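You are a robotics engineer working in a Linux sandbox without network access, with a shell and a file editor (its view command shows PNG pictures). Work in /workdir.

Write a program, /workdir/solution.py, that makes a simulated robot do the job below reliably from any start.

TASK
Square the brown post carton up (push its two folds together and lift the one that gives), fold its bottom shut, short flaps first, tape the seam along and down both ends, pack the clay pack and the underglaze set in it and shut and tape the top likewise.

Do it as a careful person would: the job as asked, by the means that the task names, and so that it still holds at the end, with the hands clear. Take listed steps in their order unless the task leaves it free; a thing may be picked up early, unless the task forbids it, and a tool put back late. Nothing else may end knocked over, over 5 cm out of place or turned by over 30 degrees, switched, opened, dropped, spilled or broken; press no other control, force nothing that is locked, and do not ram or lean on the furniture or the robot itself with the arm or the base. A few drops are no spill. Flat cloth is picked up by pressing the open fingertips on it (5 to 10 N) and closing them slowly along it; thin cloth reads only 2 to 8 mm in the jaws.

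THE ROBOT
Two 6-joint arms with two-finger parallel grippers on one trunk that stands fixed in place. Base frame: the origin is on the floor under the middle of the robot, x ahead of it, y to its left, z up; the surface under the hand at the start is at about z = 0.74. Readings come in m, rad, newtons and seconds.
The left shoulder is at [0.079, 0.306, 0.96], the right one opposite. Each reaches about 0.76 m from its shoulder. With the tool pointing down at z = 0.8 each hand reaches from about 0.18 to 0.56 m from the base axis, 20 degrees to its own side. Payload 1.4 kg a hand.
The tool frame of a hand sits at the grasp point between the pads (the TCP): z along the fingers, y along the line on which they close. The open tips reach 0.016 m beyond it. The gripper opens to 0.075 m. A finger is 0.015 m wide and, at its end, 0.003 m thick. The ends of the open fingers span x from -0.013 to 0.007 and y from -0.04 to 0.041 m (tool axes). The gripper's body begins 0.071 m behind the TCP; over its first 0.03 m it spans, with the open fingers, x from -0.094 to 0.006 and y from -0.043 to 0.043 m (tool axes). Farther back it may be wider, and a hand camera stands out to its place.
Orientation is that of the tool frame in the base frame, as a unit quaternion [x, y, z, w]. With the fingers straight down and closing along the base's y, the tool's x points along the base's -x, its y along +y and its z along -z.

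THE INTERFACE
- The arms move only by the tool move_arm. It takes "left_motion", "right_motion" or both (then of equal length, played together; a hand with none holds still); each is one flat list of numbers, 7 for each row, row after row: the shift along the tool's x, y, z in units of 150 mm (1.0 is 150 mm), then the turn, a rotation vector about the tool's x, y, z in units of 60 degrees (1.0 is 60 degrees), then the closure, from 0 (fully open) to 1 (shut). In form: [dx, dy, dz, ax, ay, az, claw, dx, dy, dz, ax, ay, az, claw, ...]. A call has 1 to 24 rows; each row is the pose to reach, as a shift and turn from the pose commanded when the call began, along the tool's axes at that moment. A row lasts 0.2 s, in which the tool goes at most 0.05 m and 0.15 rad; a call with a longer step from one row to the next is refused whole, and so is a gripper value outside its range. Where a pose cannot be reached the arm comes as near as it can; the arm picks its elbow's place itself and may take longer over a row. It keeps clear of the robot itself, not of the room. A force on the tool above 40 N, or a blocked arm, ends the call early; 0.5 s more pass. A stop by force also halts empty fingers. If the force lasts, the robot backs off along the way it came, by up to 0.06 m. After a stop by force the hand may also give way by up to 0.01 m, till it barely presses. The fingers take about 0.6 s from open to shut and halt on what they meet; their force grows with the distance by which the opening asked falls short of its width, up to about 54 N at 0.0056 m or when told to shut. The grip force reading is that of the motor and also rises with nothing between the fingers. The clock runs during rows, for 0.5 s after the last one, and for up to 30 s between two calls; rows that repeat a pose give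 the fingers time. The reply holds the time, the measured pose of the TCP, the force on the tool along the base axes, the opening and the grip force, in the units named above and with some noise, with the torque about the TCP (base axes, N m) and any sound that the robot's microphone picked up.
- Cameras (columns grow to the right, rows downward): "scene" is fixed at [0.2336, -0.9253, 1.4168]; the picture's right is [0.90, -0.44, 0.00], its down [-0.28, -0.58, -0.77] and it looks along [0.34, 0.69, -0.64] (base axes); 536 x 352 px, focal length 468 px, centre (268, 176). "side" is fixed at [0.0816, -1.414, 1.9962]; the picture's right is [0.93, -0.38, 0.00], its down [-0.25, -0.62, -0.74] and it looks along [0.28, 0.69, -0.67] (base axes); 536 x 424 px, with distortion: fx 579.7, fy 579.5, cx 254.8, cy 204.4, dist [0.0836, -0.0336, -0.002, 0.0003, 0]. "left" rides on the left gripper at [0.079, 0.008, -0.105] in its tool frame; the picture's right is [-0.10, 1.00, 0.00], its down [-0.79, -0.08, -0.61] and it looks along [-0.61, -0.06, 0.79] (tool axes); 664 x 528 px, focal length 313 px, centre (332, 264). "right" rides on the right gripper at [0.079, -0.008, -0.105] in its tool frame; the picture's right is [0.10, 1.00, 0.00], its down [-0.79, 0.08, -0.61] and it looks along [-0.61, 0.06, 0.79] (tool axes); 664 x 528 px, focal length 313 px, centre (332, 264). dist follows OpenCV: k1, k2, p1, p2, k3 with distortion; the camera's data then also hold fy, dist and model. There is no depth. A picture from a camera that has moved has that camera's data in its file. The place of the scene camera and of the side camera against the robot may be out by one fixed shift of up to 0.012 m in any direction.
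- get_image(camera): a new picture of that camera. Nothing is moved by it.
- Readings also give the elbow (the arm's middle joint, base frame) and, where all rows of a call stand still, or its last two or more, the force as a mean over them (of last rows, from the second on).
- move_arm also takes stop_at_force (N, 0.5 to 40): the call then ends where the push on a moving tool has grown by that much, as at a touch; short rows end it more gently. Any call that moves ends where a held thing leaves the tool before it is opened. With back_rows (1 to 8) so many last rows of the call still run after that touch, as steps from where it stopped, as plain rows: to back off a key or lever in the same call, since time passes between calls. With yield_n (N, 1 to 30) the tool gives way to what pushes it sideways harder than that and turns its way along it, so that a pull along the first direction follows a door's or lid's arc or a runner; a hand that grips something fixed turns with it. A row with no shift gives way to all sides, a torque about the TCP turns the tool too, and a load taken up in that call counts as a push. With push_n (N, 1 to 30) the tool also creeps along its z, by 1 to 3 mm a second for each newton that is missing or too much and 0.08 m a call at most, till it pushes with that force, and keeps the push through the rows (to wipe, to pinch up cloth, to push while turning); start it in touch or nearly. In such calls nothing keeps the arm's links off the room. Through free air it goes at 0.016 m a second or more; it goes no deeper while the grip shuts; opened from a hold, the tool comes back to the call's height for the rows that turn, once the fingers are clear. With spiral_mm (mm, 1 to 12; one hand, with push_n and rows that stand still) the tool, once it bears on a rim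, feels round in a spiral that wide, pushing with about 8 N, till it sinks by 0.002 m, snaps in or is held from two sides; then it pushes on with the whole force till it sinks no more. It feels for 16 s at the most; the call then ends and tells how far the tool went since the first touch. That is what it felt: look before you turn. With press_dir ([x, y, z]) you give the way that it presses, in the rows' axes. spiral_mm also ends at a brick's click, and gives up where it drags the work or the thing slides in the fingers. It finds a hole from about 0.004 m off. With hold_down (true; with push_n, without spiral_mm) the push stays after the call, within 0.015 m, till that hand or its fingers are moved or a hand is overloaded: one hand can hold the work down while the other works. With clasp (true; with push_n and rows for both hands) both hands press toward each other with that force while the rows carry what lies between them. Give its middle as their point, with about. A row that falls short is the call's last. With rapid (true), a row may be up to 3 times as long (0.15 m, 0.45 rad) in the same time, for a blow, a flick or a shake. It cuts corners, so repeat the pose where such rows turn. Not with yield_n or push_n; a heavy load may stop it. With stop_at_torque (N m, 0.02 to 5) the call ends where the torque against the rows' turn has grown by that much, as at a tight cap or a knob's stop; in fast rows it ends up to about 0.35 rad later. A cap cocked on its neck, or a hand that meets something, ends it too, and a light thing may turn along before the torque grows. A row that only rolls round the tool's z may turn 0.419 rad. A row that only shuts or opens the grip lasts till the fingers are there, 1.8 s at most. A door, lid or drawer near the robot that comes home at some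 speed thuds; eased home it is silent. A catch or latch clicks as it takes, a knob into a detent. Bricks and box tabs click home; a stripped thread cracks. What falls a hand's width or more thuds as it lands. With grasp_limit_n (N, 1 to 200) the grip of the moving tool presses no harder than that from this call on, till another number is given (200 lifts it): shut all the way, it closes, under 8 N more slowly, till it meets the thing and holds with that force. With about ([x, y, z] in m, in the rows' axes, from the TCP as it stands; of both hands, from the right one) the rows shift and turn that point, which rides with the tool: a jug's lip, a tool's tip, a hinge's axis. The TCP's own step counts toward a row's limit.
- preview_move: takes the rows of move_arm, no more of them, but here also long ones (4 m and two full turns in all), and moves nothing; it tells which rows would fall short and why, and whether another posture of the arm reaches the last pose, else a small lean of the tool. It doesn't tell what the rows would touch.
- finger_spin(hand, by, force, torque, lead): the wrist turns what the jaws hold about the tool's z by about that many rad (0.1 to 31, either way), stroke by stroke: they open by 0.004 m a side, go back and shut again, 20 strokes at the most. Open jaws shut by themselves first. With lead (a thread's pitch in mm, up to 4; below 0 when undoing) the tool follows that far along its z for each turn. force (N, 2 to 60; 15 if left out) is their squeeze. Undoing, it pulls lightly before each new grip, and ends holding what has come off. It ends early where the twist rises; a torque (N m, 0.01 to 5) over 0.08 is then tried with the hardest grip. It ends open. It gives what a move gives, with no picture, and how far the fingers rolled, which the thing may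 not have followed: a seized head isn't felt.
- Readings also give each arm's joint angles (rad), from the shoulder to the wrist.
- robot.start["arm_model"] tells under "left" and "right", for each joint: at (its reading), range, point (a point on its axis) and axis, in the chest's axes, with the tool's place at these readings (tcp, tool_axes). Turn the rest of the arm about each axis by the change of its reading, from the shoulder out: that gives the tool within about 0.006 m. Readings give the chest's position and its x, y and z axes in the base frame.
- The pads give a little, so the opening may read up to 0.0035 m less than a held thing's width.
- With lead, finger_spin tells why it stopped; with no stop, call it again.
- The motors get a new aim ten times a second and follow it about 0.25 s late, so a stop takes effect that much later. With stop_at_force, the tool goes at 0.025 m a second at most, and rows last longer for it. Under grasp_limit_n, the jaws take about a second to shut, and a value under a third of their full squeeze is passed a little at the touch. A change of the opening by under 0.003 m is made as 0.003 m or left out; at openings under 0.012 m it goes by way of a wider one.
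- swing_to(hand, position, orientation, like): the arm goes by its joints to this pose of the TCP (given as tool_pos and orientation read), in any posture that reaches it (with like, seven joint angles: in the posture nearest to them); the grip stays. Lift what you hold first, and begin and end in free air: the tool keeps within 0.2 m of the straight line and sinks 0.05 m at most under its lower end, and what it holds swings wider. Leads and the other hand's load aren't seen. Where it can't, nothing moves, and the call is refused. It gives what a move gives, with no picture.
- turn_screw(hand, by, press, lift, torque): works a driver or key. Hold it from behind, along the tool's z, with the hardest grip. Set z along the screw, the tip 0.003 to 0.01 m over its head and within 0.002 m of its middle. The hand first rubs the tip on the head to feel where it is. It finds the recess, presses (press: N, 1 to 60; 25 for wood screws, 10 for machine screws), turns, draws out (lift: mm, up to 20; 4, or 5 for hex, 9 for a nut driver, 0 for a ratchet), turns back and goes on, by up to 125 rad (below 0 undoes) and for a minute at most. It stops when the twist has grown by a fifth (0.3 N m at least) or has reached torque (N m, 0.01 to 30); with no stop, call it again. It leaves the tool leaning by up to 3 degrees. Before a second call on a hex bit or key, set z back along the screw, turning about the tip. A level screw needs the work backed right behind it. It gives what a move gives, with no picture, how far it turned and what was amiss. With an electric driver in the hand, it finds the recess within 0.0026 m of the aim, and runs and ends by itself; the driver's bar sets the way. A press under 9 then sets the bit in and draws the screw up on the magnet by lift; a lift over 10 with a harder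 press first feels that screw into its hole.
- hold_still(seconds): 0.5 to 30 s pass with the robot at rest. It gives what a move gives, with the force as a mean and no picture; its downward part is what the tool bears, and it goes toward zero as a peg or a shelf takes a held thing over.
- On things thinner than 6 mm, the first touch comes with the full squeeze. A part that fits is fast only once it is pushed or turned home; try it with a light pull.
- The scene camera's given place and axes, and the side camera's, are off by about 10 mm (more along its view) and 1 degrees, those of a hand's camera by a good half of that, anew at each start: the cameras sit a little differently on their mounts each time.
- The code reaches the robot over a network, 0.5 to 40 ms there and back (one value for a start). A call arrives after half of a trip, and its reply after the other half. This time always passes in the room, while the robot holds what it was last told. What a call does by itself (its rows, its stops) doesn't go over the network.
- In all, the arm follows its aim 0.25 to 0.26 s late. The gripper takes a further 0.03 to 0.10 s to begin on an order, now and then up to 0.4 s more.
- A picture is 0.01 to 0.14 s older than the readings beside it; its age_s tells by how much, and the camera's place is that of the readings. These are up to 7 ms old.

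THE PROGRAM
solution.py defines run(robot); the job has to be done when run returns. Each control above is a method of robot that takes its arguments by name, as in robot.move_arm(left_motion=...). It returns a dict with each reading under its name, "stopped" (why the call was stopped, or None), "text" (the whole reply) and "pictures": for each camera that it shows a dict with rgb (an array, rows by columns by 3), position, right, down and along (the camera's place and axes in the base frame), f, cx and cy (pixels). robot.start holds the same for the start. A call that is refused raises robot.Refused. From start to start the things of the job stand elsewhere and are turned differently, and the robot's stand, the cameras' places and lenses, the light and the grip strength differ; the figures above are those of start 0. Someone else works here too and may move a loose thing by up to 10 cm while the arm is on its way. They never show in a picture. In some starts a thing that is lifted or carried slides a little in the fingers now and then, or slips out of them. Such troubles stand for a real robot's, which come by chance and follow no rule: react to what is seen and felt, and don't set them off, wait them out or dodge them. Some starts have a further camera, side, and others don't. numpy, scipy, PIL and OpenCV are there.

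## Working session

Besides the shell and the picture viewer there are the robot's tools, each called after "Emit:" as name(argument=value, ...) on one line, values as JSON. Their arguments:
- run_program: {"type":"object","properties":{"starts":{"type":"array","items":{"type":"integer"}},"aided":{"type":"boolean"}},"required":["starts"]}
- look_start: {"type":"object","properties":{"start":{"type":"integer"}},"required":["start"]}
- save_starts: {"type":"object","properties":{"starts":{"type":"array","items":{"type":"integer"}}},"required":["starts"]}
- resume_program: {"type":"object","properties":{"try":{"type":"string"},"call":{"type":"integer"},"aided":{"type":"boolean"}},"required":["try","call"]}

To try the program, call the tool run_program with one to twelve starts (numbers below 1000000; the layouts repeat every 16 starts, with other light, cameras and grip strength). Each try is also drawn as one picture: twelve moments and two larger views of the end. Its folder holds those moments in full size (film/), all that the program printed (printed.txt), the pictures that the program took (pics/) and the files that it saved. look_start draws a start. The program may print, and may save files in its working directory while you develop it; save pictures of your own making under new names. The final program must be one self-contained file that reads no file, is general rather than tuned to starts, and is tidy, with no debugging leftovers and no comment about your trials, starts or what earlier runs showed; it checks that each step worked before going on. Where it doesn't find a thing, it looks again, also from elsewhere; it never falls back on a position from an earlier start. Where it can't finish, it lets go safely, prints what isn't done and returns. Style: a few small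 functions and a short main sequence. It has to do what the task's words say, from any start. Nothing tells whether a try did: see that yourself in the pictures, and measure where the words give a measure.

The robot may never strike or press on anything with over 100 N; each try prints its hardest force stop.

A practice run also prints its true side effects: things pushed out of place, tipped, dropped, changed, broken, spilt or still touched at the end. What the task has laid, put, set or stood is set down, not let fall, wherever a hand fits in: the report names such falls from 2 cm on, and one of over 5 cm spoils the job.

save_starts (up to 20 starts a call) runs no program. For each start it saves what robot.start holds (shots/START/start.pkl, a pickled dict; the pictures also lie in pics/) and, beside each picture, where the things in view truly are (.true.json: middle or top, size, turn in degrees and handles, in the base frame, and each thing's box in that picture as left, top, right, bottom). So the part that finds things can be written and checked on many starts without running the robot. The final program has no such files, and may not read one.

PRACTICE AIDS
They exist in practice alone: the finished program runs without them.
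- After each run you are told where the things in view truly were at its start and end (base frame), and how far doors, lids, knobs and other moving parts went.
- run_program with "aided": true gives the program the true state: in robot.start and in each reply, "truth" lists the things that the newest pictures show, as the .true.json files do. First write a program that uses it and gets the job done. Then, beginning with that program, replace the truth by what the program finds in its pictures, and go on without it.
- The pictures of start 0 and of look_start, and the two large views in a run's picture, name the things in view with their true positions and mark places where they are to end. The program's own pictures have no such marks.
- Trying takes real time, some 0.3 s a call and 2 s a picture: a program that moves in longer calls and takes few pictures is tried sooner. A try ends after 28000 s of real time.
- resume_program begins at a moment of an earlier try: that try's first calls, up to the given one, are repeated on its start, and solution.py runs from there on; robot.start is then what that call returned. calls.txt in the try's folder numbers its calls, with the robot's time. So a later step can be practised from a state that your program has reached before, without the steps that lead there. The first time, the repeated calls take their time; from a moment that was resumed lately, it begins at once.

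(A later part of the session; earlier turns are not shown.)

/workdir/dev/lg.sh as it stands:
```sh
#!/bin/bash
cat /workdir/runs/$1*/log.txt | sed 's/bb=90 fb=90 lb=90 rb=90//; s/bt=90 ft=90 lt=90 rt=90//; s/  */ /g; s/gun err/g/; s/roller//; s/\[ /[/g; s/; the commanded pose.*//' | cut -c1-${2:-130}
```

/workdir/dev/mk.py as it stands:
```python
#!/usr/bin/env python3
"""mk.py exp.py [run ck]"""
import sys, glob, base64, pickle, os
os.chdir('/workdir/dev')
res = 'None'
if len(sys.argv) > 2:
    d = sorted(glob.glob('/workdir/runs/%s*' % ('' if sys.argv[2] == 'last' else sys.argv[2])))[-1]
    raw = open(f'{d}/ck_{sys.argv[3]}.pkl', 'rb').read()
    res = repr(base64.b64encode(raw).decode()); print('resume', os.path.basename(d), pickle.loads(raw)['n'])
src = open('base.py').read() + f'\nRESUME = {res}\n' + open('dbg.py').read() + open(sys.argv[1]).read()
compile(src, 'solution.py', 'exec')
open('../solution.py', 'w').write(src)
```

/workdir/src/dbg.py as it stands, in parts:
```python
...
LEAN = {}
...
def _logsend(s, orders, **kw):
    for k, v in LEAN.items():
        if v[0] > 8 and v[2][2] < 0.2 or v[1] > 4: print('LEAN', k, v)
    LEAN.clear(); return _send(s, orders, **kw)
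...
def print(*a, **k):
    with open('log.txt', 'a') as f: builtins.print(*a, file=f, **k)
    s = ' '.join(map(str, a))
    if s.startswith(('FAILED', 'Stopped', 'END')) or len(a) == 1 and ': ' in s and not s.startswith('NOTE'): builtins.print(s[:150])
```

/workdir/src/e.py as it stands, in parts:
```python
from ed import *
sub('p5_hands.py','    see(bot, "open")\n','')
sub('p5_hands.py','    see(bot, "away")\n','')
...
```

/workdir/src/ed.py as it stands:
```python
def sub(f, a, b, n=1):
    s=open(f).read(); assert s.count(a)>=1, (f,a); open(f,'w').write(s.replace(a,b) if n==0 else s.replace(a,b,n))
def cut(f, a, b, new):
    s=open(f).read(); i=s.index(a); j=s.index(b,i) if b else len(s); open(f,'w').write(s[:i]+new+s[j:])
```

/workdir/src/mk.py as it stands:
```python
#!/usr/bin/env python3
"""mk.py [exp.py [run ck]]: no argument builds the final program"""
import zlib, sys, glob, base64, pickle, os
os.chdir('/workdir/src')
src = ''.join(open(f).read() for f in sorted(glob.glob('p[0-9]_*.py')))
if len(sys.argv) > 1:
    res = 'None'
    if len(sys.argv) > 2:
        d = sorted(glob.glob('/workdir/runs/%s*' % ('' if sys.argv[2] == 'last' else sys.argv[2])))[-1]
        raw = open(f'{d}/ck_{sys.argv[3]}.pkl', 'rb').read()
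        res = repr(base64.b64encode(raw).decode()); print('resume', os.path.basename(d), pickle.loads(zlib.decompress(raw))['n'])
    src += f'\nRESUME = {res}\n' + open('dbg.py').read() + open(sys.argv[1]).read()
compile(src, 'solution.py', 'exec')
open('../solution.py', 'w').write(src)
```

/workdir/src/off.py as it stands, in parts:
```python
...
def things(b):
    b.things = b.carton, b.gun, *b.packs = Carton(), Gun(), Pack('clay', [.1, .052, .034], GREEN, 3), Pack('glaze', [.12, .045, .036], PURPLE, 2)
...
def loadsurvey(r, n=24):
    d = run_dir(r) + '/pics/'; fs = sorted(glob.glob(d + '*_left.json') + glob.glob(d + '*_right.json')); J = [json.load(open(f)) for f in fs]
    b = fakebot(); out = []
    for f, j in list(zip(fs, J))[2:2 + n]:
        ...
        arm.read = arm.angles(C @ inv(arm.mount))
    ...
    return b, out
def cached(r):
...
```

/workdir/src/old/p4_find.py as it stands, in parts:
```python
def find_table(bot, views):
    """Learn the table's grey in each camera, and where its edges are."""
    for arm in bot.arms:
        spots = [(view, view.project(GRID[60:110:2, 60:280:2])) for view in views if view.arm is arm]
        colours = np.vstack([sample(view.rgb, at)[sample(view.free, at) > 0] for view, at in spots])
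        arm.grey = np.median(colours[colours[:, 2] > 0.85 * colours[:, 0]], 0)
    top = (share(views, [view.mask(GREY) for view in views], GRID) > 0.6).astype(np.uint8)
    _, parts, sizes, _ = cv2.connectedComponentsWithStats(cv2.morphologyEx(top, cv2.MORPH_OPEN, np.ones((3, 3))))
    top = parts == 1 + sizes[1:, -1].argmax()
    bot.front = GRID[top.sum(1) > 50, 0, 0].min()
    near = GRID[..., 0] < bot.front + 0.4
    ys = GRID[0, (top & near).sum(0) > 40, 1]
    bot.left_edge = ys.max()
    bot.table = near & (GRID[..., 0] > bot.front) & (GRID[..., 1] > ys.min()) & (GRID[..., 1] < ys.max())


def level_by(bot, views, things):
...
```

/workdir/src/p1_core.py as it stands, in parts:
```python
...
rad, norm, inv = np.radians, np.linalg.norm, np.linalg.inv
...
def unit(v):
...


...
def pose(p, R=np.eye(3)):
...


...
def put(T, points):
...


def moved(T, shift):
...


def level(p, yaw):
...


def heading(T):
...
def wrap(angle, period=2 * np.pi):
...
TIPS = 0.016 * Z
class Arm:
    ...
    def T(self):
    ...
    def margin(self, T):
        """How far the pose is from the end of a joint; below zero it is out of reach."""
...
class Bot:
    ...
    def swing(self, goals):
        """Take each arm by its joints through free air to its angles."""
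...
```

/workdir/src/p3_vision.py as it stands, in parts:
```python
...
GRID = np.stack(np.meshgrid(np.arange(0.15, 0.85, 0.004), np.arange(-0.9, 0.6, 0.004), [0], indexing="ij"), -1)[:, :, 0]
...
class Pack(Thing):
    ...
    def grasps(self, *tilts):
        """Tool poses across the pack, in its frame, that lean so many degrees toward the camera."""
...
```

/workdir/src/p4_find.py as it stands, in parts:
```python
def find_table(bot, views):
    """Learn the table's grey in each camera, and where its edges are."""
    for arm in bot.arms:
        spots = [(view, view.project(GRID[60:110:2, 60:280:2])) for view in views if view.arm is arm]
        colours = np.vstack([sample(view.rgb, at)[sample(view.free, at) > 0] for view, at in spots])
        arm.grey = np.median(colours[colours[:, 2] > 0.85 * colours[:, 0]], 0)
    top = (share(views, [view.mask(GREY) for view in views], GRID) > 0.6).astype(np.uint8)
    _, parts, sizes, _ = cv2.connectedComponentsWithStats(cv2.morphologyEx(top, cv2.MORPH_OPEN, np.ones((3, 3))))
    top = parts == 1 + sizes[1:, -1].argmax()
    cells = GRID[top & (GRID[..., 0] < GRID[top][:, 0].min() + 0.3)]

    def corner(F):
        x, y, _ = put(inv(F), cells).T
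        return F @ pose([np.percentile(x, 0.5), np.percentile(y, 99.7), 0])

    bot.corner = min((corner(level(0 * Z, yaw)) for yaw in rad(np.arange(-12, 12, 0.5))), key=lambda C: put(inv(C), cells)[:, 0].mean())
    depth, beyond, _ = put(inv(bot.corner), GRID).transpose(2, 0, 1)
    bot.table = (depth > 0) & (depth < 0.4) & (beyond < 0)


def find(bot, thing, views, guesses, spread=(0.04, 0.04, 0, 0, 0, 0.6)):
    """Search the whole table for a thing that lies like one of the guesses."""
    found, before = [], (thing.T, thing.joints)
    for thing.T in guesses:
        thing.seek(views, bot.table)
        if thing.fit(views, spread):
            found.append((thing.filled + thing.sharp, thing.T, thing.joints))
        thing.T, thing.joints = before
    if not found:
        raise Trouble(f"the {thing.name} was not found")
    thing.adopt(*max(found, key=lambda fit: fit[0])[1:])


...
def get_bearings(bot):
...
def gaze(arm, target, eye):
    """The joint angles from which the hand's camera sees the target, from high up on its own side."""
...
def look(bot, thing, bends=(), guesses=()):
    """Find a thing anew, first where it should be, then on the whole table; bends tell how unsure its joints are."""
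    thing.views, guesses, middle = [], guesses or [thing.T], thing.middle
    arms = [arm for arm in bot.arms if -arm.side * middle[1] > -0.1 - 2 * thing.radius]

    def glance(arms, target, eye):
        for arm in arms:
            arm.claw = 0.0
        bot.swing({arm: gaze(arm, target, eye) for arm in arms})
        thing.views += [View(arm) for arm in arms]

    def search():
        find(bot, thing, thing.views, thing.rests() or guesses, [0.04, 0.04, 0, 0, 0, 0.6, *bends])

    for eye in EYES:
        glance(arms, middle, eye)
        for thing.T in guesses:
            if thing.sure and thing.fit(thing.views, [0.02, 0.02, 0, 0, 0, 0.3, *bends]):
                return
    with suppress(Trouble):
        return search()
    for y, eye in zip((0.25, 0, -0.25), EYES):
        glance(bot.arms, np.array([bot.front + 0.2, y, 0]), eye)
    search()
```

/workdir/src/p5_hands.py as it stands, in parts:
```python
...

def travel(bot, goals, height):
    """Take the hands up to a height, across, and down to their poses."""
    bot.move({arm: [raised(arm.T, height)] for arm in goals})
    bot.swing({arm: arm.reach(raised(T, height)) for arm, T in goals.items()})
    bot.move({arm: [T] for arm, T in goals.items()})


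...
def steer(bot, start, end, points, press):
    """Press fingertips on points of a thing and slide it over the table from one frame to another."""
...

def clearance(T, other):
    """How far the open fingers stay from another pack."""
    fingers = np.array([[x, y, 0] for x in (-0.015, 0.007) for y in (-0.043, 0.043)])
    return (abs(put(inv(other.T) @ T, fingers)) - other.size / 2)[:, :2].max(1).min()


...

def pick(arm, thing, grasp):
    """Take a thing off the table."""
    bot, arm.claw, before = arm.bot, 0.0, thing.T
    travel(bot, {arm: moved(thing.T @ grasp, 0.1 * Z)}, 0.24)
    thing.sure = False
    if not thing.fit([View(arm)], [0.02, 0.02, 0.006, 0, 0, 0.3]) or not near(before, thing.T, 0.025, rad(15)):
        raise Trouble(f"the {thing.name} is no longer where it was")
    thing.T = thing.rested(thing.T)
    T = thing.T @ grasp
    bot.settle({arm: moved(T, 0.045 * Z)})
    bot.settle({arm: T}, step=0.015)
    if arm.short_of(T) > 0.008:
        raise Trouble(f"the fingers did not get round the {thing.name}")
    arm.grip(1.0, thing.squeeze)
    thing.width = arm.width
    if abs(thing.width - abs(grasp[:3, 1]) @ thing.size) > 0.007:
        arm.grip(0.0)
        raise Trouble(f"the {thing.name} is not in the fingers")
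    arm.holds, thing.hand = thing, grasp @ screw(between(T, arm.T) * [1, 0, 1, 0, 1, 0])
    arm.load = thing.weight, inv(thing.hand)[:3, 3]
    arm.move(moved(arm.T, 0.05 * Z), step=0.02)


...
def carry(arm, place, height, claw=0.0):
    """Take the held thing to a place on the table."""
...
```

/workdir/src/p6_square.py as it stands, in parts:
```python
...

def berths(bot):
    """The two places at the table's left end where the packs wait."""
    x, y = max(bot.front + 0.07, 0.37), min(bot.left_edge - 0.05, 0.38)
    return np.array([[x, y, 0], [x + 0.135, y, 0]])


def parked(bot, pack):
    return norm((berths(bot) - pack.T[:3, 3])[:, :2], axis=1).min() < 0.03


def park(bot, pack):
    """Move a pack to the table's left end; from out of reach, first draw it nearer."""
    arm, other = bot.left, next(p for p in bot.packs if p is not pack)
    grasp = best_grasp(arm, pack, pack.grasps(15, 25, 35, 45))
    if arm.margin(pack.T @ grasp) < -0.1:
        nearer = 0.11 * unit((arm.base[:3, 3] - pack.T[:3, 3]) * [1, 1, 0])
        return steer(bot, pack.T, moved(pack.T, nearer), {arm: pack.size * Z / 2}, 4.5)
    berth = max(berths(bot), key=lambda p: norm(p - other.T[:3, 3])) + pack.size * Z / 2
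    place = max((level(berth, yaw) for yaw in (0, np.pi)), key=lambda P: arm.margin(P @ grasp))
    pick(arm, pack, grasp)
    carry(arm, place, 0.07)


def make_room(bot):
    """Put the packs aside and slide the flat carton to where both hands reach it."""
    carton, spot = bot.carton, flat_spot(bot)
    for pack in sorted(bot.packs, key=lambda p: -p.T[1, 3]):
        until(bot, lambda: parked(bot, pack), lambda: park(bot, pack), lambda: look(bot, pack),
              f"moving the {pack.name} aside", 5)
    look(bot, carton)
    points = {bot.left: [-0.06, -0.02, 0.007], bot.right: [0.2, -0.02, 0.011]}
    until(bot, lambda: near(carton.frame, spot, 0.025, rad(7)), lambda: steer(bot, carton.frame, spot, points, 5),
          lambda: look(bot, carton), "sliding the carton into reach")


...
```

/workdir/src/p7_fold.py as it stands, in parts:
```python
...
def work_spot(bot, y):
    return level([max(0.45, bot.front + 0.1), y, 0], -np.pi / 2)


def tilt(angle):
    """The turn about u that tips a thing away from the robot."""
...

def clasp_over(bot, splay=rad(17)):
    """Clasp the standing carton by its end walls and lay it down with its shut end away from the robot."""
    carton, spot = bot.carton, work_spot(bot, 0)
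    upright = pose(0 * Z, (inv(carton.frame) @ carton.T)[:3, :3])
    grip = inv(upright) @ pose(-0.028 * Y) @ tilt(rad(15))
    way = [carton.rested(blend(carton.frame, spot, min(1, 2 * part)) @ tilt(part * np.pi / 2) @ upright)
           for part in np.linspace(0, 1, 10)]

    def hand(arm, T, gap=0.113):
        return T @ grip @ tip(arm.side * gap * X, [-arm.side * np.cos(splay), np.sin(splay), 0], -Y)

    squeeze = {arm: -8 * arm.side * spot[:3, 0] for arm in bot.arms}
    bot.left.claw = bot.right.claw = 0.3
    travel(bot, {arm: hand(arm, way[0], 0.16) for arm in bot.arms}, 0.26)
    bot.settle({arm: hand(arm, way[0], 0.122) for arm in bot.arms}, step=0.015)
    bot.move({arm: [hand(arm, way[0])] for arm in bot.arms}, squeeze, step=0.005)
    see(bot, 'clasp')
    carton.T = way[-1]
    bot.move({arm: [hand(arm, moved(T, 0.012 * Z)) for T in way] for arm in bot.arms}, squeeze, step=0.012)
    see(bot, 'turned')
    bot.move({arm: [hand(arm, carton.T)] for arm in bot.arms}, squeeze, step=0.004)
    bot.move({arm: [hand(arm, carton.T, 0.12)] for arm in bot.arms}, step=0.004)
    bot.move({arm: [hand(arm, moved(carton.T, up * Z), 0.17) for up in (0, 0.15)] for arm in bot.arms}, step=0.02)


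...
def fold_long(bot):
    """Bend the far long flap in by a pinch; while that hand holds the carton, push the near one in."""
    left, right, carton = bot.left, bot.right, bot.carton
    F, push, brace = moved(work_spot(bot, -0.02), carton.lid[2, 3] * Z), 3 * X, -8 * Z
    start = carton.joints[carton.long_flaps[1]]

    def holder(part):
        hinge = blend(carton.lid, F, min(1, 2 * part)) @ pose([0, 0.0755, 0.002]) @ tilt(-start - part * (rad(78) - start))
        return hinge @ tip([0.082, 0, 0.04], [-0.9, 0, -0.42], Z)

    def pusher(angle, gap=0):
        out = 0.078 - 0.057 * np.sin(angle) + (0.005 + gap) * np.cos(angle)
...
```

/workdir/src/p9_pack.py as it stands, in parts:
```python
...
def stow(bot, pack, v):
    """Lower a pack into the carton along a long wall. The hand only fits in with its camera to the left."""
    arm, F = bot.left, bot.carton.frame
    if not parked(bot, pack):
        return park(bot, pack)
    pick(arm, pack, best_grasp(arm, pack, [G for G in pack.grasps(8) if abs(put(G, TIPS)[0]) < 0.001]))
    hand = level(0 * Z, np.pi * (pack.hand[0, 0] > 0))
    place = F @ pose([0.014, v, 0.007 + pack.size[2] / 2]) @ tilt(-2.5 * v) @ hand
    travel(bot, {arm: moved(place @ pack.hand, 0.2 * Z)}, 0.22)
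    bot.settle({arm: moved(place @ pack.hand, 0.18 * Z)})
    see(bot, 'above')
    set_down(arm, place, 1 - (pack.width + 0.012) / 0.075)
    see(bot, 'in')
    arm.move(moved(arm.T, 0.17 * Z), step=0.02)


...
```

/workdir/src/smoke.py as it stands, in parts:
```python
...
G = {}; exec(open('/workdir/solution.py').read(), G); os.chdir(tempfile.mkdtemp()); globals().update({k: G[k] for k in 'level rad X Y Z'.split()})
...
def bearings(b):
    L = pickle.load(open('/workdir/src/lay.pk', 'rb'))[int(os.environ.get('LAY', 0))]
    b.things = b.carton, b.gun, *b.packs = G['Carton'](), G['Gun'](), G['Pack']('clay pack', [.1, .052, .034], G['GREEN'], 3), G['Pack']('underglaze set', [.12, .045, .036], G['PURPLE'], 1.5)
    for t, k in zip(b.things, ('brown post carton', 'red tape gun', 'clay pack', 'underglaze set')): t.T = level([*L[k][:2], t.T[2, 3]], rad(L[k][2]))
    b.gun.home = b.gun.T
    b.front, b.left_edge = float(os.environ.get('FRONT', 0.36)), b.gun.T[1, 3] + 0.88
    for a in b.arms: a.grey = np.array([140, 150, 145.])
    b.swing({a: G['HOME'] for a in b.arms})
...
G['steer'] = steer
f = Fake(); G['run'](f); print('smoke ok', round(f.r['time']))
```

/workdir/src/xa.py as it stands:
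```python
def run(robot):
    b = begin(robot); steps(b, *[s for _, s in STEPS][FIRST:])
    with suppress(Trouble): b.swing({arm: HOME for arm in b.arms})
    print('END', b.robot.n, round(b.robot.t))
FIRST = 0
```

View /workdir/v/a.png

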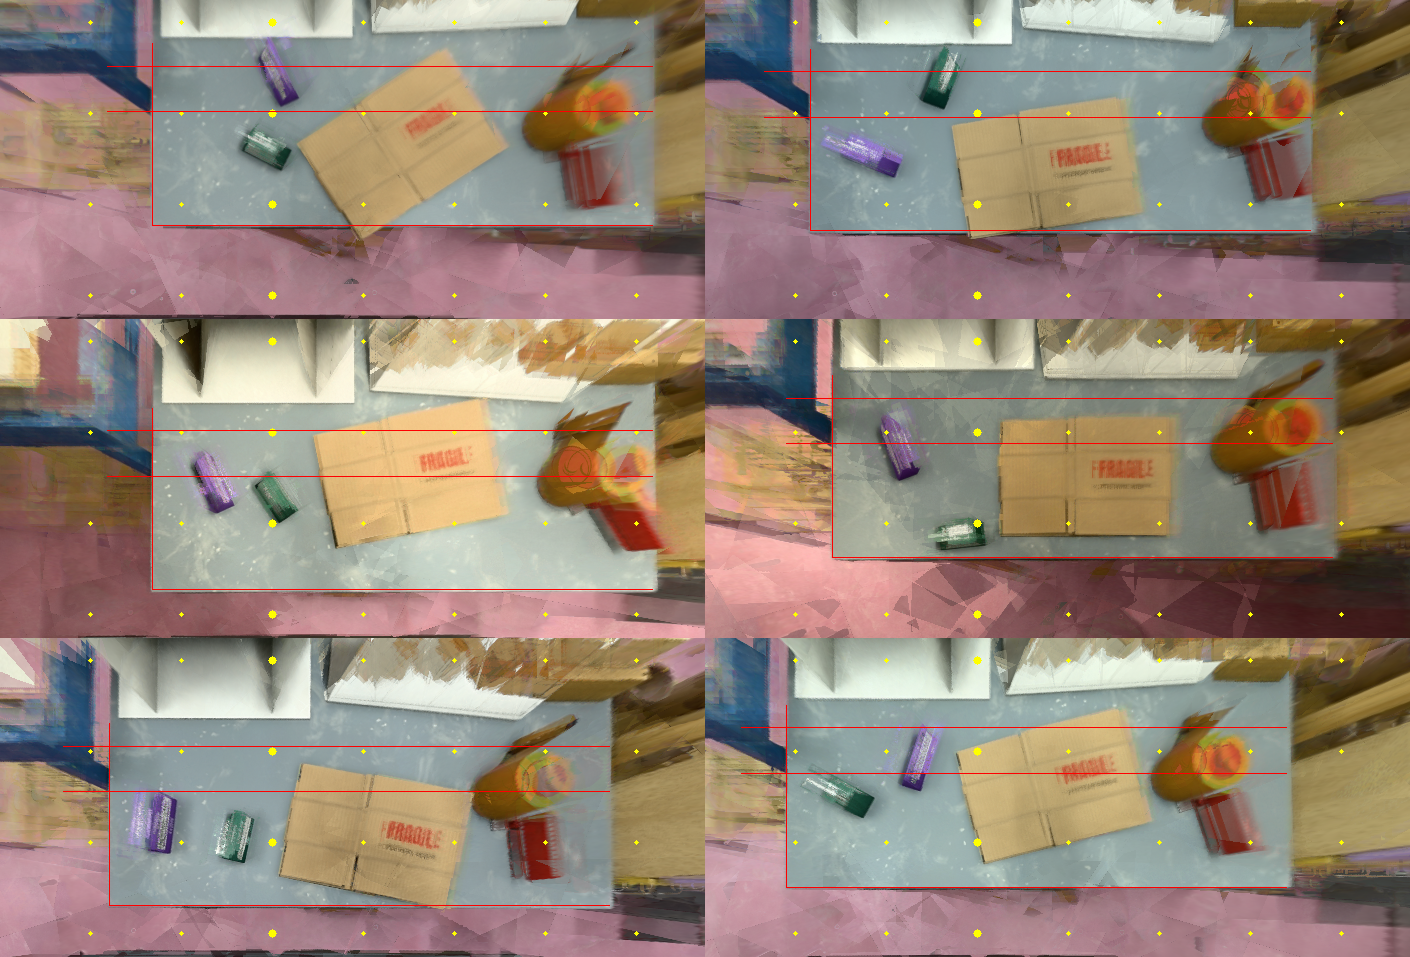

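```bash
cd /workdir/src; python3 - <<'E'
from ed import *
cut('p4_find.py', "    cells = GRID[top &", "def find(bot", """    bot.front = GRID[top.sum(1) > 50, 0, 0].min()
    x, y, _ = GRID.transpose(2, 0, 1)
    bot.left_edge = y[0, (top & (x < bot.front + 0.25)).sum(0) > 25].max()
    bot.table = (x > bot.front) & (x < bot.front + 0.4) & (y < bot.left_edge)


""")
cut('p5_hands.py', "def clearance(T", "def pick(", '''def clearance(bot, T, other):
    """How far the open hand stays from another pack, and from the furniture beside the table."""
    fingers = np.array([[x, y, 0] for x in (-0.015, 0.007) for y in (-0.043, 0.043)])
    bulk = np.array([[0.1, 0, -0.105], *([x, y, -0.075] for x in (-0.1, 0.01) for y in (-0.1, 0.1))])
    beside = (put(T, bulk) - [bot.front + 0.23, bot.left_edge - 0.01, 0.11]) * [-1, -1, 1]
    return min((abs(put(inv(other.T) @ T, fingers)) - other.size / 2)[:, :2].max(1).min(), beside.max(1).min())


def best_grasp(arm, pack, grasps):
    """The grasp that is in reach, upright and clear of other things."""
    other = next(p for p in arm.bot.packs if p is not pack)
    return max(grasps, key=lambda G: min(arm.margin(pack.T @ G), 0.05) * 4 - 0.3 * (1 + G[2, 2])
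               - abs(put(G, TIPS)[0]) + 15 * min(clearance(arm.bot, pack.T @ G, other), 0.008))


''')
f='p6_square.py'
cut(f, "def berths(bot)", "def make_room", '''def berths(bot):
    """The two places in the table's near left corner where the packs wait, lying crosswise."""
    return [level([bot.front + depth, min(bot.left_edge - 0.065, 0.33), 0], np.pi / 2) for depth in (0.055, 0.15)]


def parked(bot, pack):
    return abs(wrap(heading(pack.T) - np.pi / 2, np.pi)) < rad(15) and any(norm((B - pack.T)[:2, 3]) < 0.025 for B in berths(bot))


def camera_left(pack, place):
    """The place, or the same turned end for end, so that the hand which holds the pack has its camera to the left."""
    return max(place, place @ level(0 * Z, np.pi), key=lambda P: (P @ pack.hand)[1, 0])


def park(bot, pack):
    """Move a pack to a berth; from out of reach, first draw it nearer."""
    arm, other = bot.left, next(p for p in bot.packs if p is not pack)
    grasp = best_grasp(arm, pack, pack.grasps(8, 15, 25, 35))
    if arm.margin(pack.T @ grasp) < -0.05:
        nearer = 0.11 * unit((arm.base[:3, 3] - pack.T[:3, 3]) * [1, 1, 0])
        return steer(bot, pack.T, moved(pack.T, nearer), {arm: pack.size * Z / 2}, 4.5)
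    berth = max(berths(bot), key=lambda B: norm((B - other.T)[:2, 3]))
    pick(arm, pack, grasp)
    carry(arm, camera_left(pack, moved(berth, pack.size * Z / 2)), 0.07)


''')
f='p7_fold.py'
sub(f, "front + 0.1), y, 0]", "front + 0.1), y + min(bot.left_edge - 0.32, 0), 0]")
sub(f, "splay=rad(17)", "splay=rad(25)")
sub(f, "work_spot(bot, 0)", "work_spot(bot, -0.02)")
sub(f, "pose(-0.028 * Y) @ tilt(rad(15))", "pose(-0.04 * Y) @ tilt(rad(18))")
f='p9_pack.py'
cut(f, "    hand = level(0 * Z", "    travel(bot", "    place = camera_left(pack, F @ pose([0.014, v, 0.007 + pack.size[2] / 2]) @ tilt(-2.5 * v))\n")
sub('smoke.py', "b.gun.T[1, 3] + 0.88", "float(os.environ.get('EDGE', b.gun.T[1, 3] + 0.88))")
sub('smoke.py', "t.T = level([*L[k][:2], t.T[2, 3]], rad(L[k][2]))", "L[k] = L[k] or [0.5, -0.55 if 'gun' in k else -0.2, 10 if 'gun' in k else -90]; t.T = level([*L[k][:2], t.T[2, 3]], rad(L[k][2]))")
sub('smoke.py', "print('smoke ok'", "os.system('grep -h LEAN log.txt | cut -c1-130 | sort -t\"(\" -k3 -n -r | awk \\'!s[int($3/10)]++\\' | head -8'); print('smoke ok'")
E
cat > o_t.py <<'E'
from o_mos import *
for r in sys.argv[1:]:
    b,V=cached(r); find_table(b,V); print(r,b.front,b.left_edge)
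E
python3 o_t.py $(ls ../v/*.pk | sed 's/.*\///; s/.pk//'); python3 mk.py xa.py; for c in "0 0.354 0.264" "2 0.24 0.25" "6 0.3 0.43"; do set -- $c; echo $c; LAY=$1 FRONT=$2 EDGE=$3 python3 smoke.py 2>&1 | tail -12; done
```

```text
059_start0 0.3540000000000002 0.264000000000001
059_start1 0.3420000000000002 0.3680000000000011
059_start2 0.2540000000000001 0.268000000000001
059_start3 0.3260000000000002 0.32000000000000106
059_start5 0.2620000000000001 0.3600000000000011
059_start6 0.30200000000000016 0.42000000000000115
0 0.354 0.264
LEAN ('left', 37) (17.9, 0.6, [0.67, -0.01, 0.13], [27.0, 76.0, 14.0, 58.0, 90.0, -0.0])
LEAN ('left', 41) (15.6, 0.5, [0.67, -0.01, 0.06], [27.0, 84.0, 14.0, 51.0, 90.0, -0.0])
LEAN ('right', 322) (11.7, 0.3, [0.29, -0.13, 0.17], [54.0, -8.0, 182.0, -69.0, 107.0, -75.0])
END 569 1028
smoke ok 1028
2 0.24 0.25
LEAN ('right', 291) (13.8, 0.4, [0.29, -0.14, 0.17], [52.0, -14.0, 185.0, -66.0, 105.0, -75.0])
END 535 993
smoke ok 993
6 0.3 0.43
END 537 963
smoke ok 963
```

```bash
cd /workdir/src; python3 - <<'E'
from ed import *
sub('p7_fold.py', "bot.carton, work_spot(bot, -0.02)\n    upright = pose(0", "bot.carton, moved(work_spot(bot, -0.02), 0.025 * X)\n    upright = pose(0")
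E
sed -i 's/v\[0\] > 8 and/v[0] > float(os.environ.get("LEANMIN", 8)) and/' dbg.py; sed -i 's/head -8/head -20/' smoke.py; python3 mk.py xa.py; for c in "2 0.24 0.25" "0 0.37 0.25"; do set -- $c; echo $c; LEANMIN=3 LAY=$1 FRONT=$2 EDGE=$3 python3 smoke.py 2>&1 | tail -22; done
```

```text
2 0.24 0.25
LEAN ('right', 291) (11.7, 0.3, [0.32, -0.14, 0.17], [44.0, -6.0, 182.0, -71.0, 97.0, -78.0])
LEAN ('left', 341) (4.5, 0.1, [0.48, -0.06, 0.05], [43.0, 82.0, 14.0, 76.0, 87.0, -47.0])
LEAN ('left', 319) (4.2, 0.1, [0.43, -0.06, 0.11], [45.0, 76.0, 14.0, 88.0, 81.0, -44.0])
LEAN ('right', 139) (3.9, 0.1, [0.4, -0.71, 0.13], [-56.0, 74.0, 14.0, 93.0, 90.0, 93.0])
END 535 993
smoke ok 993
0 0.37 0.25
LEAN ('left', 37) (17.9, 0.6, [0.67, -0.01, 0.13], [27.0, 76.0, 14.0, 58.0, 90.0, -0.0])
LEAN ('left', 41) (15.6, 0.5, [0.67, -0.01, 0.06], [27.0, 84.0, 14.0, 51.0, 90.0, -0.0])
LEAN ('right', 322) (9.1, 0.3, [0.34, -0.14, 0.17], [39.0, -2.0, 179.0, -72.0, 93.0, -79.0])
LEAN ('left', 372) (7.7, 0.2, [0.5, -0.06, 0.05], [42.0, 82.0, 14.0, 76.0, 87.0, -48.0])
LEAN ('left', 350) (4.2, 0.1, [0.45, -0.06, 0.11], [44.0, 75.0, 14.0, 85.0, 81.0, -46.0])
LEAN ('left', 347) (4.1, 0.1, [0.44, -0.06, 0.05], [44.0, 82.0, 14.0, 82.0, 81.0, -45.0])
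END 568 1033
smoke ok 1033
```

```bash
cd /workdir/src; sed -i 's/bot.left_edge - 0.32, 0)/bot.left_edge - 0.305, 0)/' p7_fold.py; python3 mk.py xa.py; LAY=11 FRONT=0.3 EDGE=0.25 python3 smoke.py 2>&1 | tail -4
```

```text
LEAN ('right', 288) (9.6, 0.3, [0.32, -0.13, 0.17], [48.0, -3.0, 180.0, -71.0, 101.0, -76.0])
LEAN ('left', 42) (9.1, 0.3, [0.5, -0.18, 0.12], [48.0, 76.0, 14.0, 58.0, 90.0, -0.0])
END 533 978
smoke ok 978
```

Emit:
run_program(starts=[0,2,11,14], aided=true)

```text
start 0: the program ran to its end; ended at 70 s after 37 calls; force stops 0; side effects: none; picture: runs/071_start0/film.png
truly, at the start (base frame, m): brown post carton middle [0.484, -0.213, 0.742], turned -57.0 degrees; clay pack middle [0.518, 0.013, 0.757], turned 63.0 degrees; brown post carton inside top [0.446, -0.237, 0.818], turned -57.0 degrees; underglaze set middle [0.677, -0.013, 0.758], turned 25.0 degrees; brown post carton left bottom flap middle [0.394, -0.23, 0.748], turned to 0.0 degrees (shut 90.0, open 0.0); brown post carton front bottom flap middle [0.409, -0.261, 0.742], turned to 0.0 degrees (shut 90.0, open 0.0); brown post carton left wall middle [0.465, -0.183, 0.748], turned to 2.0 degrees (shut 90.0, open 0.0); brown post carton back bottom flap middle [0.491, -0.387, 0.751], turned to 0.0 degrees (shut 90.0, open 0.0); brown post carton right bottom flap middle [0.514, -0.414, 0.744], turned to -0.0 degrees (shut 90.0, open 0.0); brown post carton back wall middle [0.566, -0.339, 0.751], turned to 178.0 degrees (shut 90.0, open 0.0); brown post carton left top flap middle [0.536, -0.137, 0.748], turned to 0.0 degrees (shut 90.0, open 0.0); brown post carton front top flap middle [0.558, -0.164, 0.742], turned to 0.0 degrees (shut 90.0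, open 0.0); brown post carton back top flap middle [0.64, -0.29, 0.751], turned to 0.0 degrees (shut 90.0, open 0.0); red tape gun middle [0.53, -0.615, 0.769], turned 9.0 degrees
truly, at the end (base frame, m): brown post carton middle [0.484, -0.213, 0.742], turned -57.0 degrees; clay pack middle [0.518, 0.013, 0.757], turned 63.0 degrees; brown post carton inside top [0.446, -0.237, 0.818], turned -57.0 degrees; underglaze set middle [0.677, -0.013, 0.758], turned 25.0 degrees; brown post carton left bottom flap middle [0.394, -0.23, 0.748], turned to 0.0 degrees (shut 90.0, open 0.0); brown post carton left wall middle [0.465, -0.183, 0.748], turned to 2.0 degrees (shut 90.0, open 0.0); brown post carton front bottom flap middle [0.409, -0.261, 0.742], turned to 0.0 degrees (shut 90.0, open 0.0); brown post carton left top flap middle [0.536, -0.137, 0.748], turned to 0.0 degrees (shut 90.0, open 0.0); brown post carton front top flap middle [0.558, -0.164, 0.742], turned to 0.0 degrees (shut 90.0, open 0.0); brown post carton back bottom flap middle [0.491, -0.387, 0.751], turned to 0.0 degrees (shut 90.0, open 0.0); brown post carton back wall middle [0.566, -0.339, 0.751], turned to 178.0 degrees (shut 90.0, open 0.0)
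truly, parts that move: brown post carton left bottom flap turns from 90 (shut) to 0 (open) degrees: 0 at the start, 0 to 0 on the way, 0 at the end; brown post carton front bottom flap turns from 90 (shut) to 0 (open) degrees: 0 at the start, 0 to 0 on the way, 0 at the end; brown post carton left wall turns from 90 (shut) to 0 (open) degrees: 2 at the start, 2 to 2 on the way, 2 at the end; brown post carton back bottom flap turns from 90 (shut) to 0 (open) degrees: 0 at the start, 0 to 0 on the way, 0 at the end; brown post carton right bottom flap turns from 90 (shut) to 0 (open) degrees: -0 at the start, -0 to -0 on the way, -0 at the end; brown post carton back wall turns from 90 (shut) to 0 (open) degrees: 178 at the start, 178 to 178 on the way, 178 at the end; brown post carton left top flap turns from 90 (shut) to 0 (open) degrees: 0 at the start, 0 to 0 on the way, 0 at the end; brown post carton front top flap turns from 90 (shut) to 0 (open) degrees: 0 at the start, 0 to 0 on the way, 0 at the end
FAILED get_bearings the tape gun was not found
END 37 70

start 2: the program ran to its end; ended at 71 s after 37 calls; force stops 0; side effects: none; picture: runs/071_start2/film.png
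truly, at the start (base frame, m): brown post carton middle [0.49, -0.216, 0.742], turned -79.0 degrees; clay pack middle [0.457, -0.005, 0.757], turned 34.0 degrees; brown post carton inside top [0.447, -0.225, 0.818], turned -79.0 degrees; underglaze set middle [0.485, 0.131, 0.758], turned -155.0 degrees; brown post carton front bottom flap middle [0.403, -0.234, 0.742], turned to 0.0 degrees (shut 90.0, open 0.0); brown post carton left bottom flap middle [0.4, -0.198, 0.748], turned to 0.0 degrees (shut 90.0, open 0.0); brown post carton back bottom flap middle [0.432, -0.381, 0.751], turned to 0.0 degrees (shut 90.0, open 0.0); brown post carton right bottom flap middle [0.443, -0.414, 0.744], turned to -0.0 degrees (shut 90.0, open 0.0); brown post carton left wall middle [0.483, -0.182, 0.748], turned to 2.0 degrees (shut 90.0, open 0.0); brown post carton back wall middle [0.519, -0.363, 0.751], turned to 178.0 degrees (shut 90.0, open 0.0); brown post carton right wall middle [0.526, -0.398, 0.744], turned to 2.0 degrees (shut 90.0, open 0.0); brown post carton left top flap middle [0.567, -0.165, 0.748], turned to 0.0 degrees (shut 90.0, open 0.0); brown post carton front top flap middle [0.577, -0.199, 0.742], turned to 0.0 degrees (shut 90.0, open 0.0); brown post carton back top flap middle [0.607, -0.346, 0.751], turned to 0.0 degrees (shut 90.0, open 0.0); brown post carton right top flap middle [0.61, -0.381, 0.744], turned to -0.0 degrees (shut 90.0, open 0.0); red tape gun middle [0.461, -0.655, 0.769], turned 31.0 degrees
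truly, at the end (base frame, m): brown post carton middle [0.49, -0.216, 0.742], turned -79.0 degrees; clay pack middle [0.457, -0.005, 0.757], turned 34.0 degrees; brown post carton inside top [0.447, -0.225, 0.818], turned -79.0 degrees; underglaze set middle [0.485, 0.131, 0.758], turned -155.0 degrees; brown post carton left bottom flap middle [0.4, -0.198, 0.748], turned to 0.0 degrees (shut 90.0, open 0.0); brown post carton front bottom flap middle [0.403, -0.234, 0.742], turned to 0.0 degrees (shut 90.0, open 0.0); brown post carton left wall middle [0.483, -0.182, 0.748], turned to 2.0 degrees (shut 90.0, open 0.0); brown post carton back bottom flap middle [0.432, -0.381, 0.751], turned to 0.0 degrees (shut 90.0, open 0.0); brown post carton left top flap middle [0.567, -0.165, 0.748], turned to 0.0 degrees (shut 90.0, open 0.0)
truly, parts that move: brown post carton front bottom flap turns from 90 (shut) to 0 (open) degrees: 0 at the start, 0 to 0 on the way, 0 at the end; brown post carton left bottom flap turns from 90 (shut) to 0 (open) degrees: 0 at the start, 0 to 0 on the way, 0 at the end; brown post carton back bottom flap turns from 90 (shut) to 0 (open) degrees: 0 at the start, 0 to 0 on the way, 0 at the end; brown post carton right bottom flap turns from 90 (shut) to 0 (open) degrees: -0 at the start, -0 to -0 on the way, -0 at the end; brown post carton left wall turns from 90 (shut) to 0 (open) degrees: 2 at the start, 2 to 2 on the way, 2 at the end; brown post carton back wall turns from 90 (shut) to 0 (open) degrees: 178 at the start, 178 to 178 on the way, 178 at the end; brown post carton right wall turns from 90 (shut) to 0 (open) degrees: 2 at the start, 2 to 2 on the way, 2 at the end; brown post carton left top flap turns from 90 (shut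) to 0 (open) degrees: 0 at the start, 0 to 0 on the way, 0 at the end
FAILED get_bearings the tape gun was not found
END 37 71

start 11: the program ran to its end; ended at 70 s after 37 calls; force stops 0; side effects: none; picture: runs/071_start11/film.png
truly, at the start (base frame, m): brown post carton middle [0.517, -0.246, 0.742], turned -94.0 degrees; clay pack middle [0.418, -0.023, 0.757], turned -97.0 degrees; brown post carton inside top [0.473, -0.243, 0.818], turned -94.0 degrees; underglaze set middle [0.531, 0.0, 0.758], turned -34.0 degrees; brown post carton back bottom flap middle [0.419, -0.39, 0.751], turned to 0.0 degrees (shut 90.0, open 0.0); brown post carton front bottom flap middle [0.429, -0.241, 0.742], turned to 0.0 degrees (shut 90.0, open 0.0); brown post carton right bottom flap middle [0.421, -0.426, 0.744], turned to -0.0 degrees (shut 90.0, open 0.0); brown post carton left bottom flap middle [0.435, -0.206, 0.748], turned to 0.0 degrees (shut 90.0, open 0.0); brown post carton back wall middle [0.508, -0.396, 0.751], turned to 178.0 degrees (shut 90.0, open 0.0); brown post carton right wall middle [0.506, -0.431, 0.744], turned to 2.0 degrees (shut 90.0, open 0.0); brown post carton left wall middle [0.52, -0.211, 0.748], turned to 2.0 degrees (shut 90.0, open 0.0); brown post carton back top flap middle [0.597, -0.401, 0.751], turned to 0.0 degrees (shut 90.0, open 0.0); brown post carton front top flap middle [0.606, -0.252, 0.742], turned to 0.0 degrees (shut 90.0, open 0.0); brown post carton right top flap middle [0.591, -0.436, 0.744], turned to -0.0 degrees (shut 90.0, open 0.0); brown post carton left top flap middle [0.604, -0.216, 0.748], turned to 0.0 degrees (shut 90.0, open 0.0); red tape gun middle [0.511,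 -0.646, 0.769], turned 28.0 degrees
truly, at the end (base frame, m): brown post carton middle [0.517, -0.246, 0.742], turned -94.0 degrees; clay pack middle [0.418, -0.023, 0.757], turned -97.0 degrees; brown post carton inside top [0.473, -0.243, 0.818], turned -94.0 degrees; underglaze set middle [0.531, 0.0, 0.758], turned -34.0 degrees; brown post carton left bottom flap middle [0.435, -0.206, 0.748], turned to 0.0 degrees (shut 90.0, open 0.0); brown post carton front bottom flap middle [0.429, -0.241, 0.742], turned to 0.0 degrees (shut 90.0, open 0.0); brown post carton left wall middle [0.52, -0.211, 0.748], turned to 2.0 degrees (shut 90.0, open 0.0); brown post carton back bottom flap middle [0.419, -0.39, 0.751], turned to 0.0 degrees (shut 90.0, open 0.0); brown post carton right bottom flap middle [0.421, -0.426, 0.744], turned to -0.0 degrees (shut 90.0, open 0.0); brown post carton left top flap middle [0.604, -0.216, 0.748], turned to 0.0 degrees (shut 90.0, open 0.0)
truly, parts that move: brown post carton back bottom flap turns from 90 (shut) to 0 (open) degrees: 0 at the start, 0 to 0 on the way, 0 at the end; brown post carton front bottom flap turns from 90 (shut) to 0 (open) degrees: 0 at the start, 0 to 0 on the way, 0 at the end; brown post carton right bottom flap turns from 90 (shut) to 0 (open) degrees: -0 at the start, -0 to -0 on the way, -0 at the end; brown post carton left bottom flap turns from 90 (shut) to 0 (open) degrees: 0 at the start, 0 to 0 on the way, 0 at the end; brown post carton back wall turns from 90 (shut) to 0 (open) degrees: 178 at the start, 178 to 178 on the way, 178 at the end; brown post carton right wall turns from 90 (shut) to 0 (open) degrees: 2 at the start, 2 to 2 on the way, 2 at the end; brown post carton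 left wall turns from 90 (shut) to 0 (open) degrees: 2 at the start, 2 to 2 on the way, 2 at the end; brown post carton back top flap turns from 90 (shut) to 0 (open) degrees: 0 at the start, 0 to 0 on the way, 0 at the end
FAILED get_bearings the tape gun was not found
END 37 70

start 14: the program ran to its end; ended at 83 s after 49 calls; force stops 0; side effects: none; picture: runs/071_start14/film.png
truly, at the start (base frame, m): brown post carton middle [0.525, -0.16, 0.742], turned -90.0 degrees; clay pack middle [0.425, 0.108, 0.757], turned -178.0 degrees; brown post carton inside top [0.48, -0.16, 0.818], turned -90.0 degrees; underglaze set middle [0.613, 0.065, 0.758], turned -118.0 degrees; brown post carton front bottom flap middle [0.436, -0.16, 0.742], turned to 0.0 degrees (shut 90.0, open 0.0); brown post carton left bottom flap middle [0.44, -0.125, 0.748], turned to 0.0 degrees (shut 90.0, open 0.0); brown post carton back bottom flap middle [0.436, -0.31, 0.751], turned to 0.0 degrees (shut 90.0, open 0.0); brown post carton left wall middle [0.525, -0.125, 0.748], turned to 2.0 degrees (shut 90.0, open 0.0); brown post carton back wall middle [0.525, -0.31, 0.751], turned to 178.0 degrees (shut 90.0, open 0.0); brown post carton left top flap middle [0.61, -0.125, 0.748], turned to 0.0 degrees (shut 90.0, open 0.0); brown post carton front top flap middle [0.614, -0.16, 0.742], turned to 0.0 degrees (shut 90.0, open 0.0); brown post carton back top flap middle [0.614, -0.31, 0.751], turned to 0.0 degrees (shut 90.0, open 0.0)
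truly, at the end (base frame, m): brown post carton middle [0.525, -0.16, 0.742], turned -90.0 degrees; clay pack middle [0.425, 0.108, 0.757], turned -178.0 degrees; brown post carton inside top [0.48, -0.16, 0.818], turned -90.0 degrees; underglaze set middle [0.613, 0.065, 0.758], turned -118.0 degrees; brown post carton left bottom flap middle [0.44, -0.125, 0.748], turned to 0.0 degrees (shut 90.0, open 0.0); brown post carton front bottom flap middle [0.436, -0.16, 0.742], turned to 0.0 degrees (shut 90.0, open 0.0); brown post carton left wall middle [0.525, -0.125, 0.748], turned to 2.0 degrees (shut 90.0, open 0.0); brown post carton left top flap middle [0.61, -0.125, 0.748], turned to 0.0 degrees (shut 90.0, open 0.0); brown post carton back bottom flap middle [0.436, -0.31, 0.751], turned to 0.0 degrees (shut 90.0, open 0.0); brown post carton front top flap middle [0.614, -0.16, 0.742], turned to 0.0 degrees (shut 90.0, open 0.0); brown post carton back wall middle [0.525, -0.31, 0.751], turned to 178.0 degrees (shut 90.0, open 0.0); brown post carton back top flap middle [0.614, -0.31, 0.751], turned to 0.0 degrees (shut 90.0, open 0.0)
truly, parts that move: brown post carton front bottom flap turns from 90 (shut) to 0 (open) degrees: 0 at the start, 0 to 0 on the way, 0 at the end; brown post carton left bottom flap turns from 90 (shut) to 0 (open) degrees: 0 at the start, 0 to 0 on the way, 0 at the end; brown post carton back bottom flap turns from 90 (shut) to 0 (open) degrees: 0 at the start, 0 to 0 on the way, 0 at the end; brown post carton left wall turns from 90 (shut) to 0 (open) degrees: 2 at the start, 2 to 2 on the way, 2 at the end; brown post carton back wall turns from 90 (shut) to 0 (open) degrees: 178 at the start, 178 to 178 on the way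, 178 at the end; brown post carton left top flap turns from 90 (shut) to 0 (open) degrees: 0 at the start, 0 to 0 on the way, 0 at the end; brown post carton front top flap turns from 90 (shut) to 0 (open) degrees: 0 at the start, 0 to 0 on the way, 0 at the end; brown post carton back top flap turns from 90 (shut) to 0 (open) degrees: 0 at the start, 0 to 0 on the way, 0 at the end
moving the clay pack aside: it found no way there; nothing moved
FAILED make_room it found no way there; nothing moved
END 49 83
```

```bash
cd /workdir/src; ../dev/lg.sh 071_start14 170; ../dev/lg.sh 071_start0 170; cat o_9.py
```

```text
found 12 carton [623. -746. 119.] y -59.0 up [0.16 -0.03 0.99] true [0.525, -0.16, 0.742] -90.0 0
found 12 carton [536. -158. 71.] y -90.0 up [0.01 -0.01 1. ] true [0.525, -0.16, 0.742] -90.0 0
found 24 tape gun [608. -764. 29.] y 24.0 up [0. 0. 1.] true [0.554, -0.581, 0.769] 10.0 0
found 24 clay pack [331. -123. 17.] y -166.0 up [0. 0. 1.] true [0.425, 0.108, 0.757] -178.0 0
found 24 underglaze set [525. -122. 18.] y 74.0 up [0. 0. 1.] true [0.613, 0.065, 0.758] -118.0 0
CK get_bearings 36 t 38
LEAN ('left', 37) (43.8, 2.3, [0.32, -0.12, 0.13], [70.0, 72.0, 14.0, 61.0, 89.0, 0.0])
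NOTE 38 left hand out of reach, approached as far as the arm can: row 11 (row 11: the arm would meet the other arm; short by 0.033 m and 0.052 rad)
moving the clay pack aside: it found no way there; nothing moved
NOTE 45 right hand out of reach, approached as far as the arm can: row 3 (row 3: the arm would meet the other arm; short by 0.006 m and 0.035 rad)
NOTE 45 stopped in row 4 (left hand): the arm was blocked (arm near the other arm)
FAILED make_room it found no way there; nothing moved
NOTE 47 right hand out of reach, approached as far as the arm can: row 2 (row 2: joint 4 at its end (1 is at the shoulder); short by 0.018 m and 0.105 rad)
END 49 83
found 12 carton [616. -809. 109.] y -17.0 up [0.02 -0.1 0.99] true [0.484, -0.213, 0.742] -57.0 0
found 12 carton [483. -217. 80.] y -58.0 up [-0. -0.01 1. ] true [0.484, -0.213, 0.742] -57.0 0
FAILED get_bearings the tape gun was not found
END 37 70
from off import *
import off
off.see=lambda *a:0
b=fakebot(); gun=b.gun=Gun(); gun.home=level([.508,-.452,.029],rad(18)); b.front=0.302
def pk(arm,g,G): g.hand=G; g.q=arm.reach(raised(g.T@G,0.2)); print(' pick %4.0f'%np.degrees(arm.margin(g.T@G)),end='')
def ca(arm,P,h,c):
    q=arm.reach(raised(moved(P@gun.hand,0.05*Z),h)); pts=np.vstack([put(arm.place(gun.q+t*(q-gun.q))@inv(gun.hand),gun.BODY).reshape(-1,3) for t in np.linspace(0,1,11)])
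    print(' place %4.0f'%np.degrees(arm.margin(P@gun.hand)),np.degrees(arm.angles(P@gun.hand)).round().astype(int),'up',P[2,:3].round(1),'y %.0f'%np.degrees(heading(P)),'minz %.2f maxy %.2f maxx %.2f'%(pts[:,2].min(),pts[:,1].max(),pts[:,0].max()))
off.pick,off.carry=pk,ca
for lie in ((0, 0), (180, 0), (90, 7), (-90, 21), (-90, -48)):
    for yaw in (0,90,180,270):
        gun.T=moved(gun.lain(*lie,[yaw])[0],[0.45,-0.4,0]); print(lie,yaw,end=''); shift_gun(b,bench(b))
```

```bash
cd /workdir/src; python3 - <<'E'
from ed import *
cut('p4_find.py', "    bot.left_edge = y[0", "def find(bot", """    ys = y[0, (top & (x < bot.front + 0.25)).sum(0) > 12]
    bot.left_edge = ys.max()
    bot.table = (x > bot.front) & (x < bot.front + 0.4) & (y > ys.min() - 0.05) & (y < ys.max())


""")
E
cat > o_t.py <<'E'
from off import *
import off
for r in sys.argv[1:]:
    b,V=loadsurvey(r); off.survey=lambda b:V; t=time.time()
    ft=off.find_table
    def f(b,V): ft(b,V); print('  table',round(b.front,3),round(b.left_edge,3),GRID[b.table][:,1].min().round(3)+.05,end='')
    off.find_table=f
    try: get_bearings(b); print('\n',r,round(time.time()-t),*[f'{(x.T[:2,3]*1000).round()} {np.degrees(heading(x.T)):.0f}' for x in b.things])
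    except Trouble as e: print(r,e)
    off.find_table=ft
E
(python3 o_t.py 071_start0 071_start2 059_start1 059_start3 > /tmp/a.txt &  python3 o_t.py 071_start11 071_start14 059_start5 059_start6 > /tmp/b.txt; wait); cat /tmp/a.txt /tmp/b.txt
```

```text
  table 0.362 0.264 -0.7979999999999999  table 0.354 0.272 -0.814
 071_start0 67 [ 489. -210.] -57 [ 538. -612.] 10 [522.  17.] -118 [687.  -8.] -155
  table 0.25 0.248 -0.83  table 0.25 0.268 -0.846
 071_start2 57 [ 491. -220.] -79 [ 464. -659.] 33 [457.  -7.] 34 [486. 130.] 25
  table 0.334 0.368 -0.722  table 0.342 0.368 -0.726
 059_start1 66 [465. -71.] -82 [ 548. -561.] 16 [667.  82.] -21 [502. 231.] 68
  table 0.314 0.328 -0.75  table 0.326 0.324 -0.7659999999999999
 059_start3 60 [ 499. -158.] -90 [ 529. -578.] 11 [373.  36.] -84 [561. 177.] -159
  table 0.314 0.272 -0.7779999999999999  table 0.306 0.28 -0.822
 071_start11 63 [ 525. -239.] -93 [ 525. -637.] 30 [424. -15.] 83 [537.   9.] -34
  table 0.346 0.308 -0.762  table 0.354 0.32 -0.7699999999999999
 071_start14 59 [ 527. -158.] -90 [ 561. -576.] 12 [426. 112.] 2 [615.  70.] 62
  table 0.258 0.352 -0.734  table 0.258 0.364 -0.738
 059_start5 60 [ 429. -144.] -101 [ 469. -497.] 7 [410.  78.] -13 [439. 243.] 173
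  table 0.29 0.412 -0.6739999999999999  table 0.302 0.42 -0.6819999999999999
 059_start6 63 [501. -87.] -76 [ 512. -452.] 19 [499. 282.] -119 [577. 130.] -18
```

```bash
cd /workdir/src; python3 - <<'E'
from ed import *
sub('p4_find.py', "        bot.swing({arm: gaze(arm, target, eye) for arm in arms})\n", "        with suppress(Trouble):\n            bot.swing({arm: gaze(arm, target, eye) for arm in arms})\n")
E
python3 mk.py xa.py; LAY=11 FRONT=0.3 EDGE=0.25 python3 smoke.py 2>&1 | tail -1
```

```text
smoke ok 978
```

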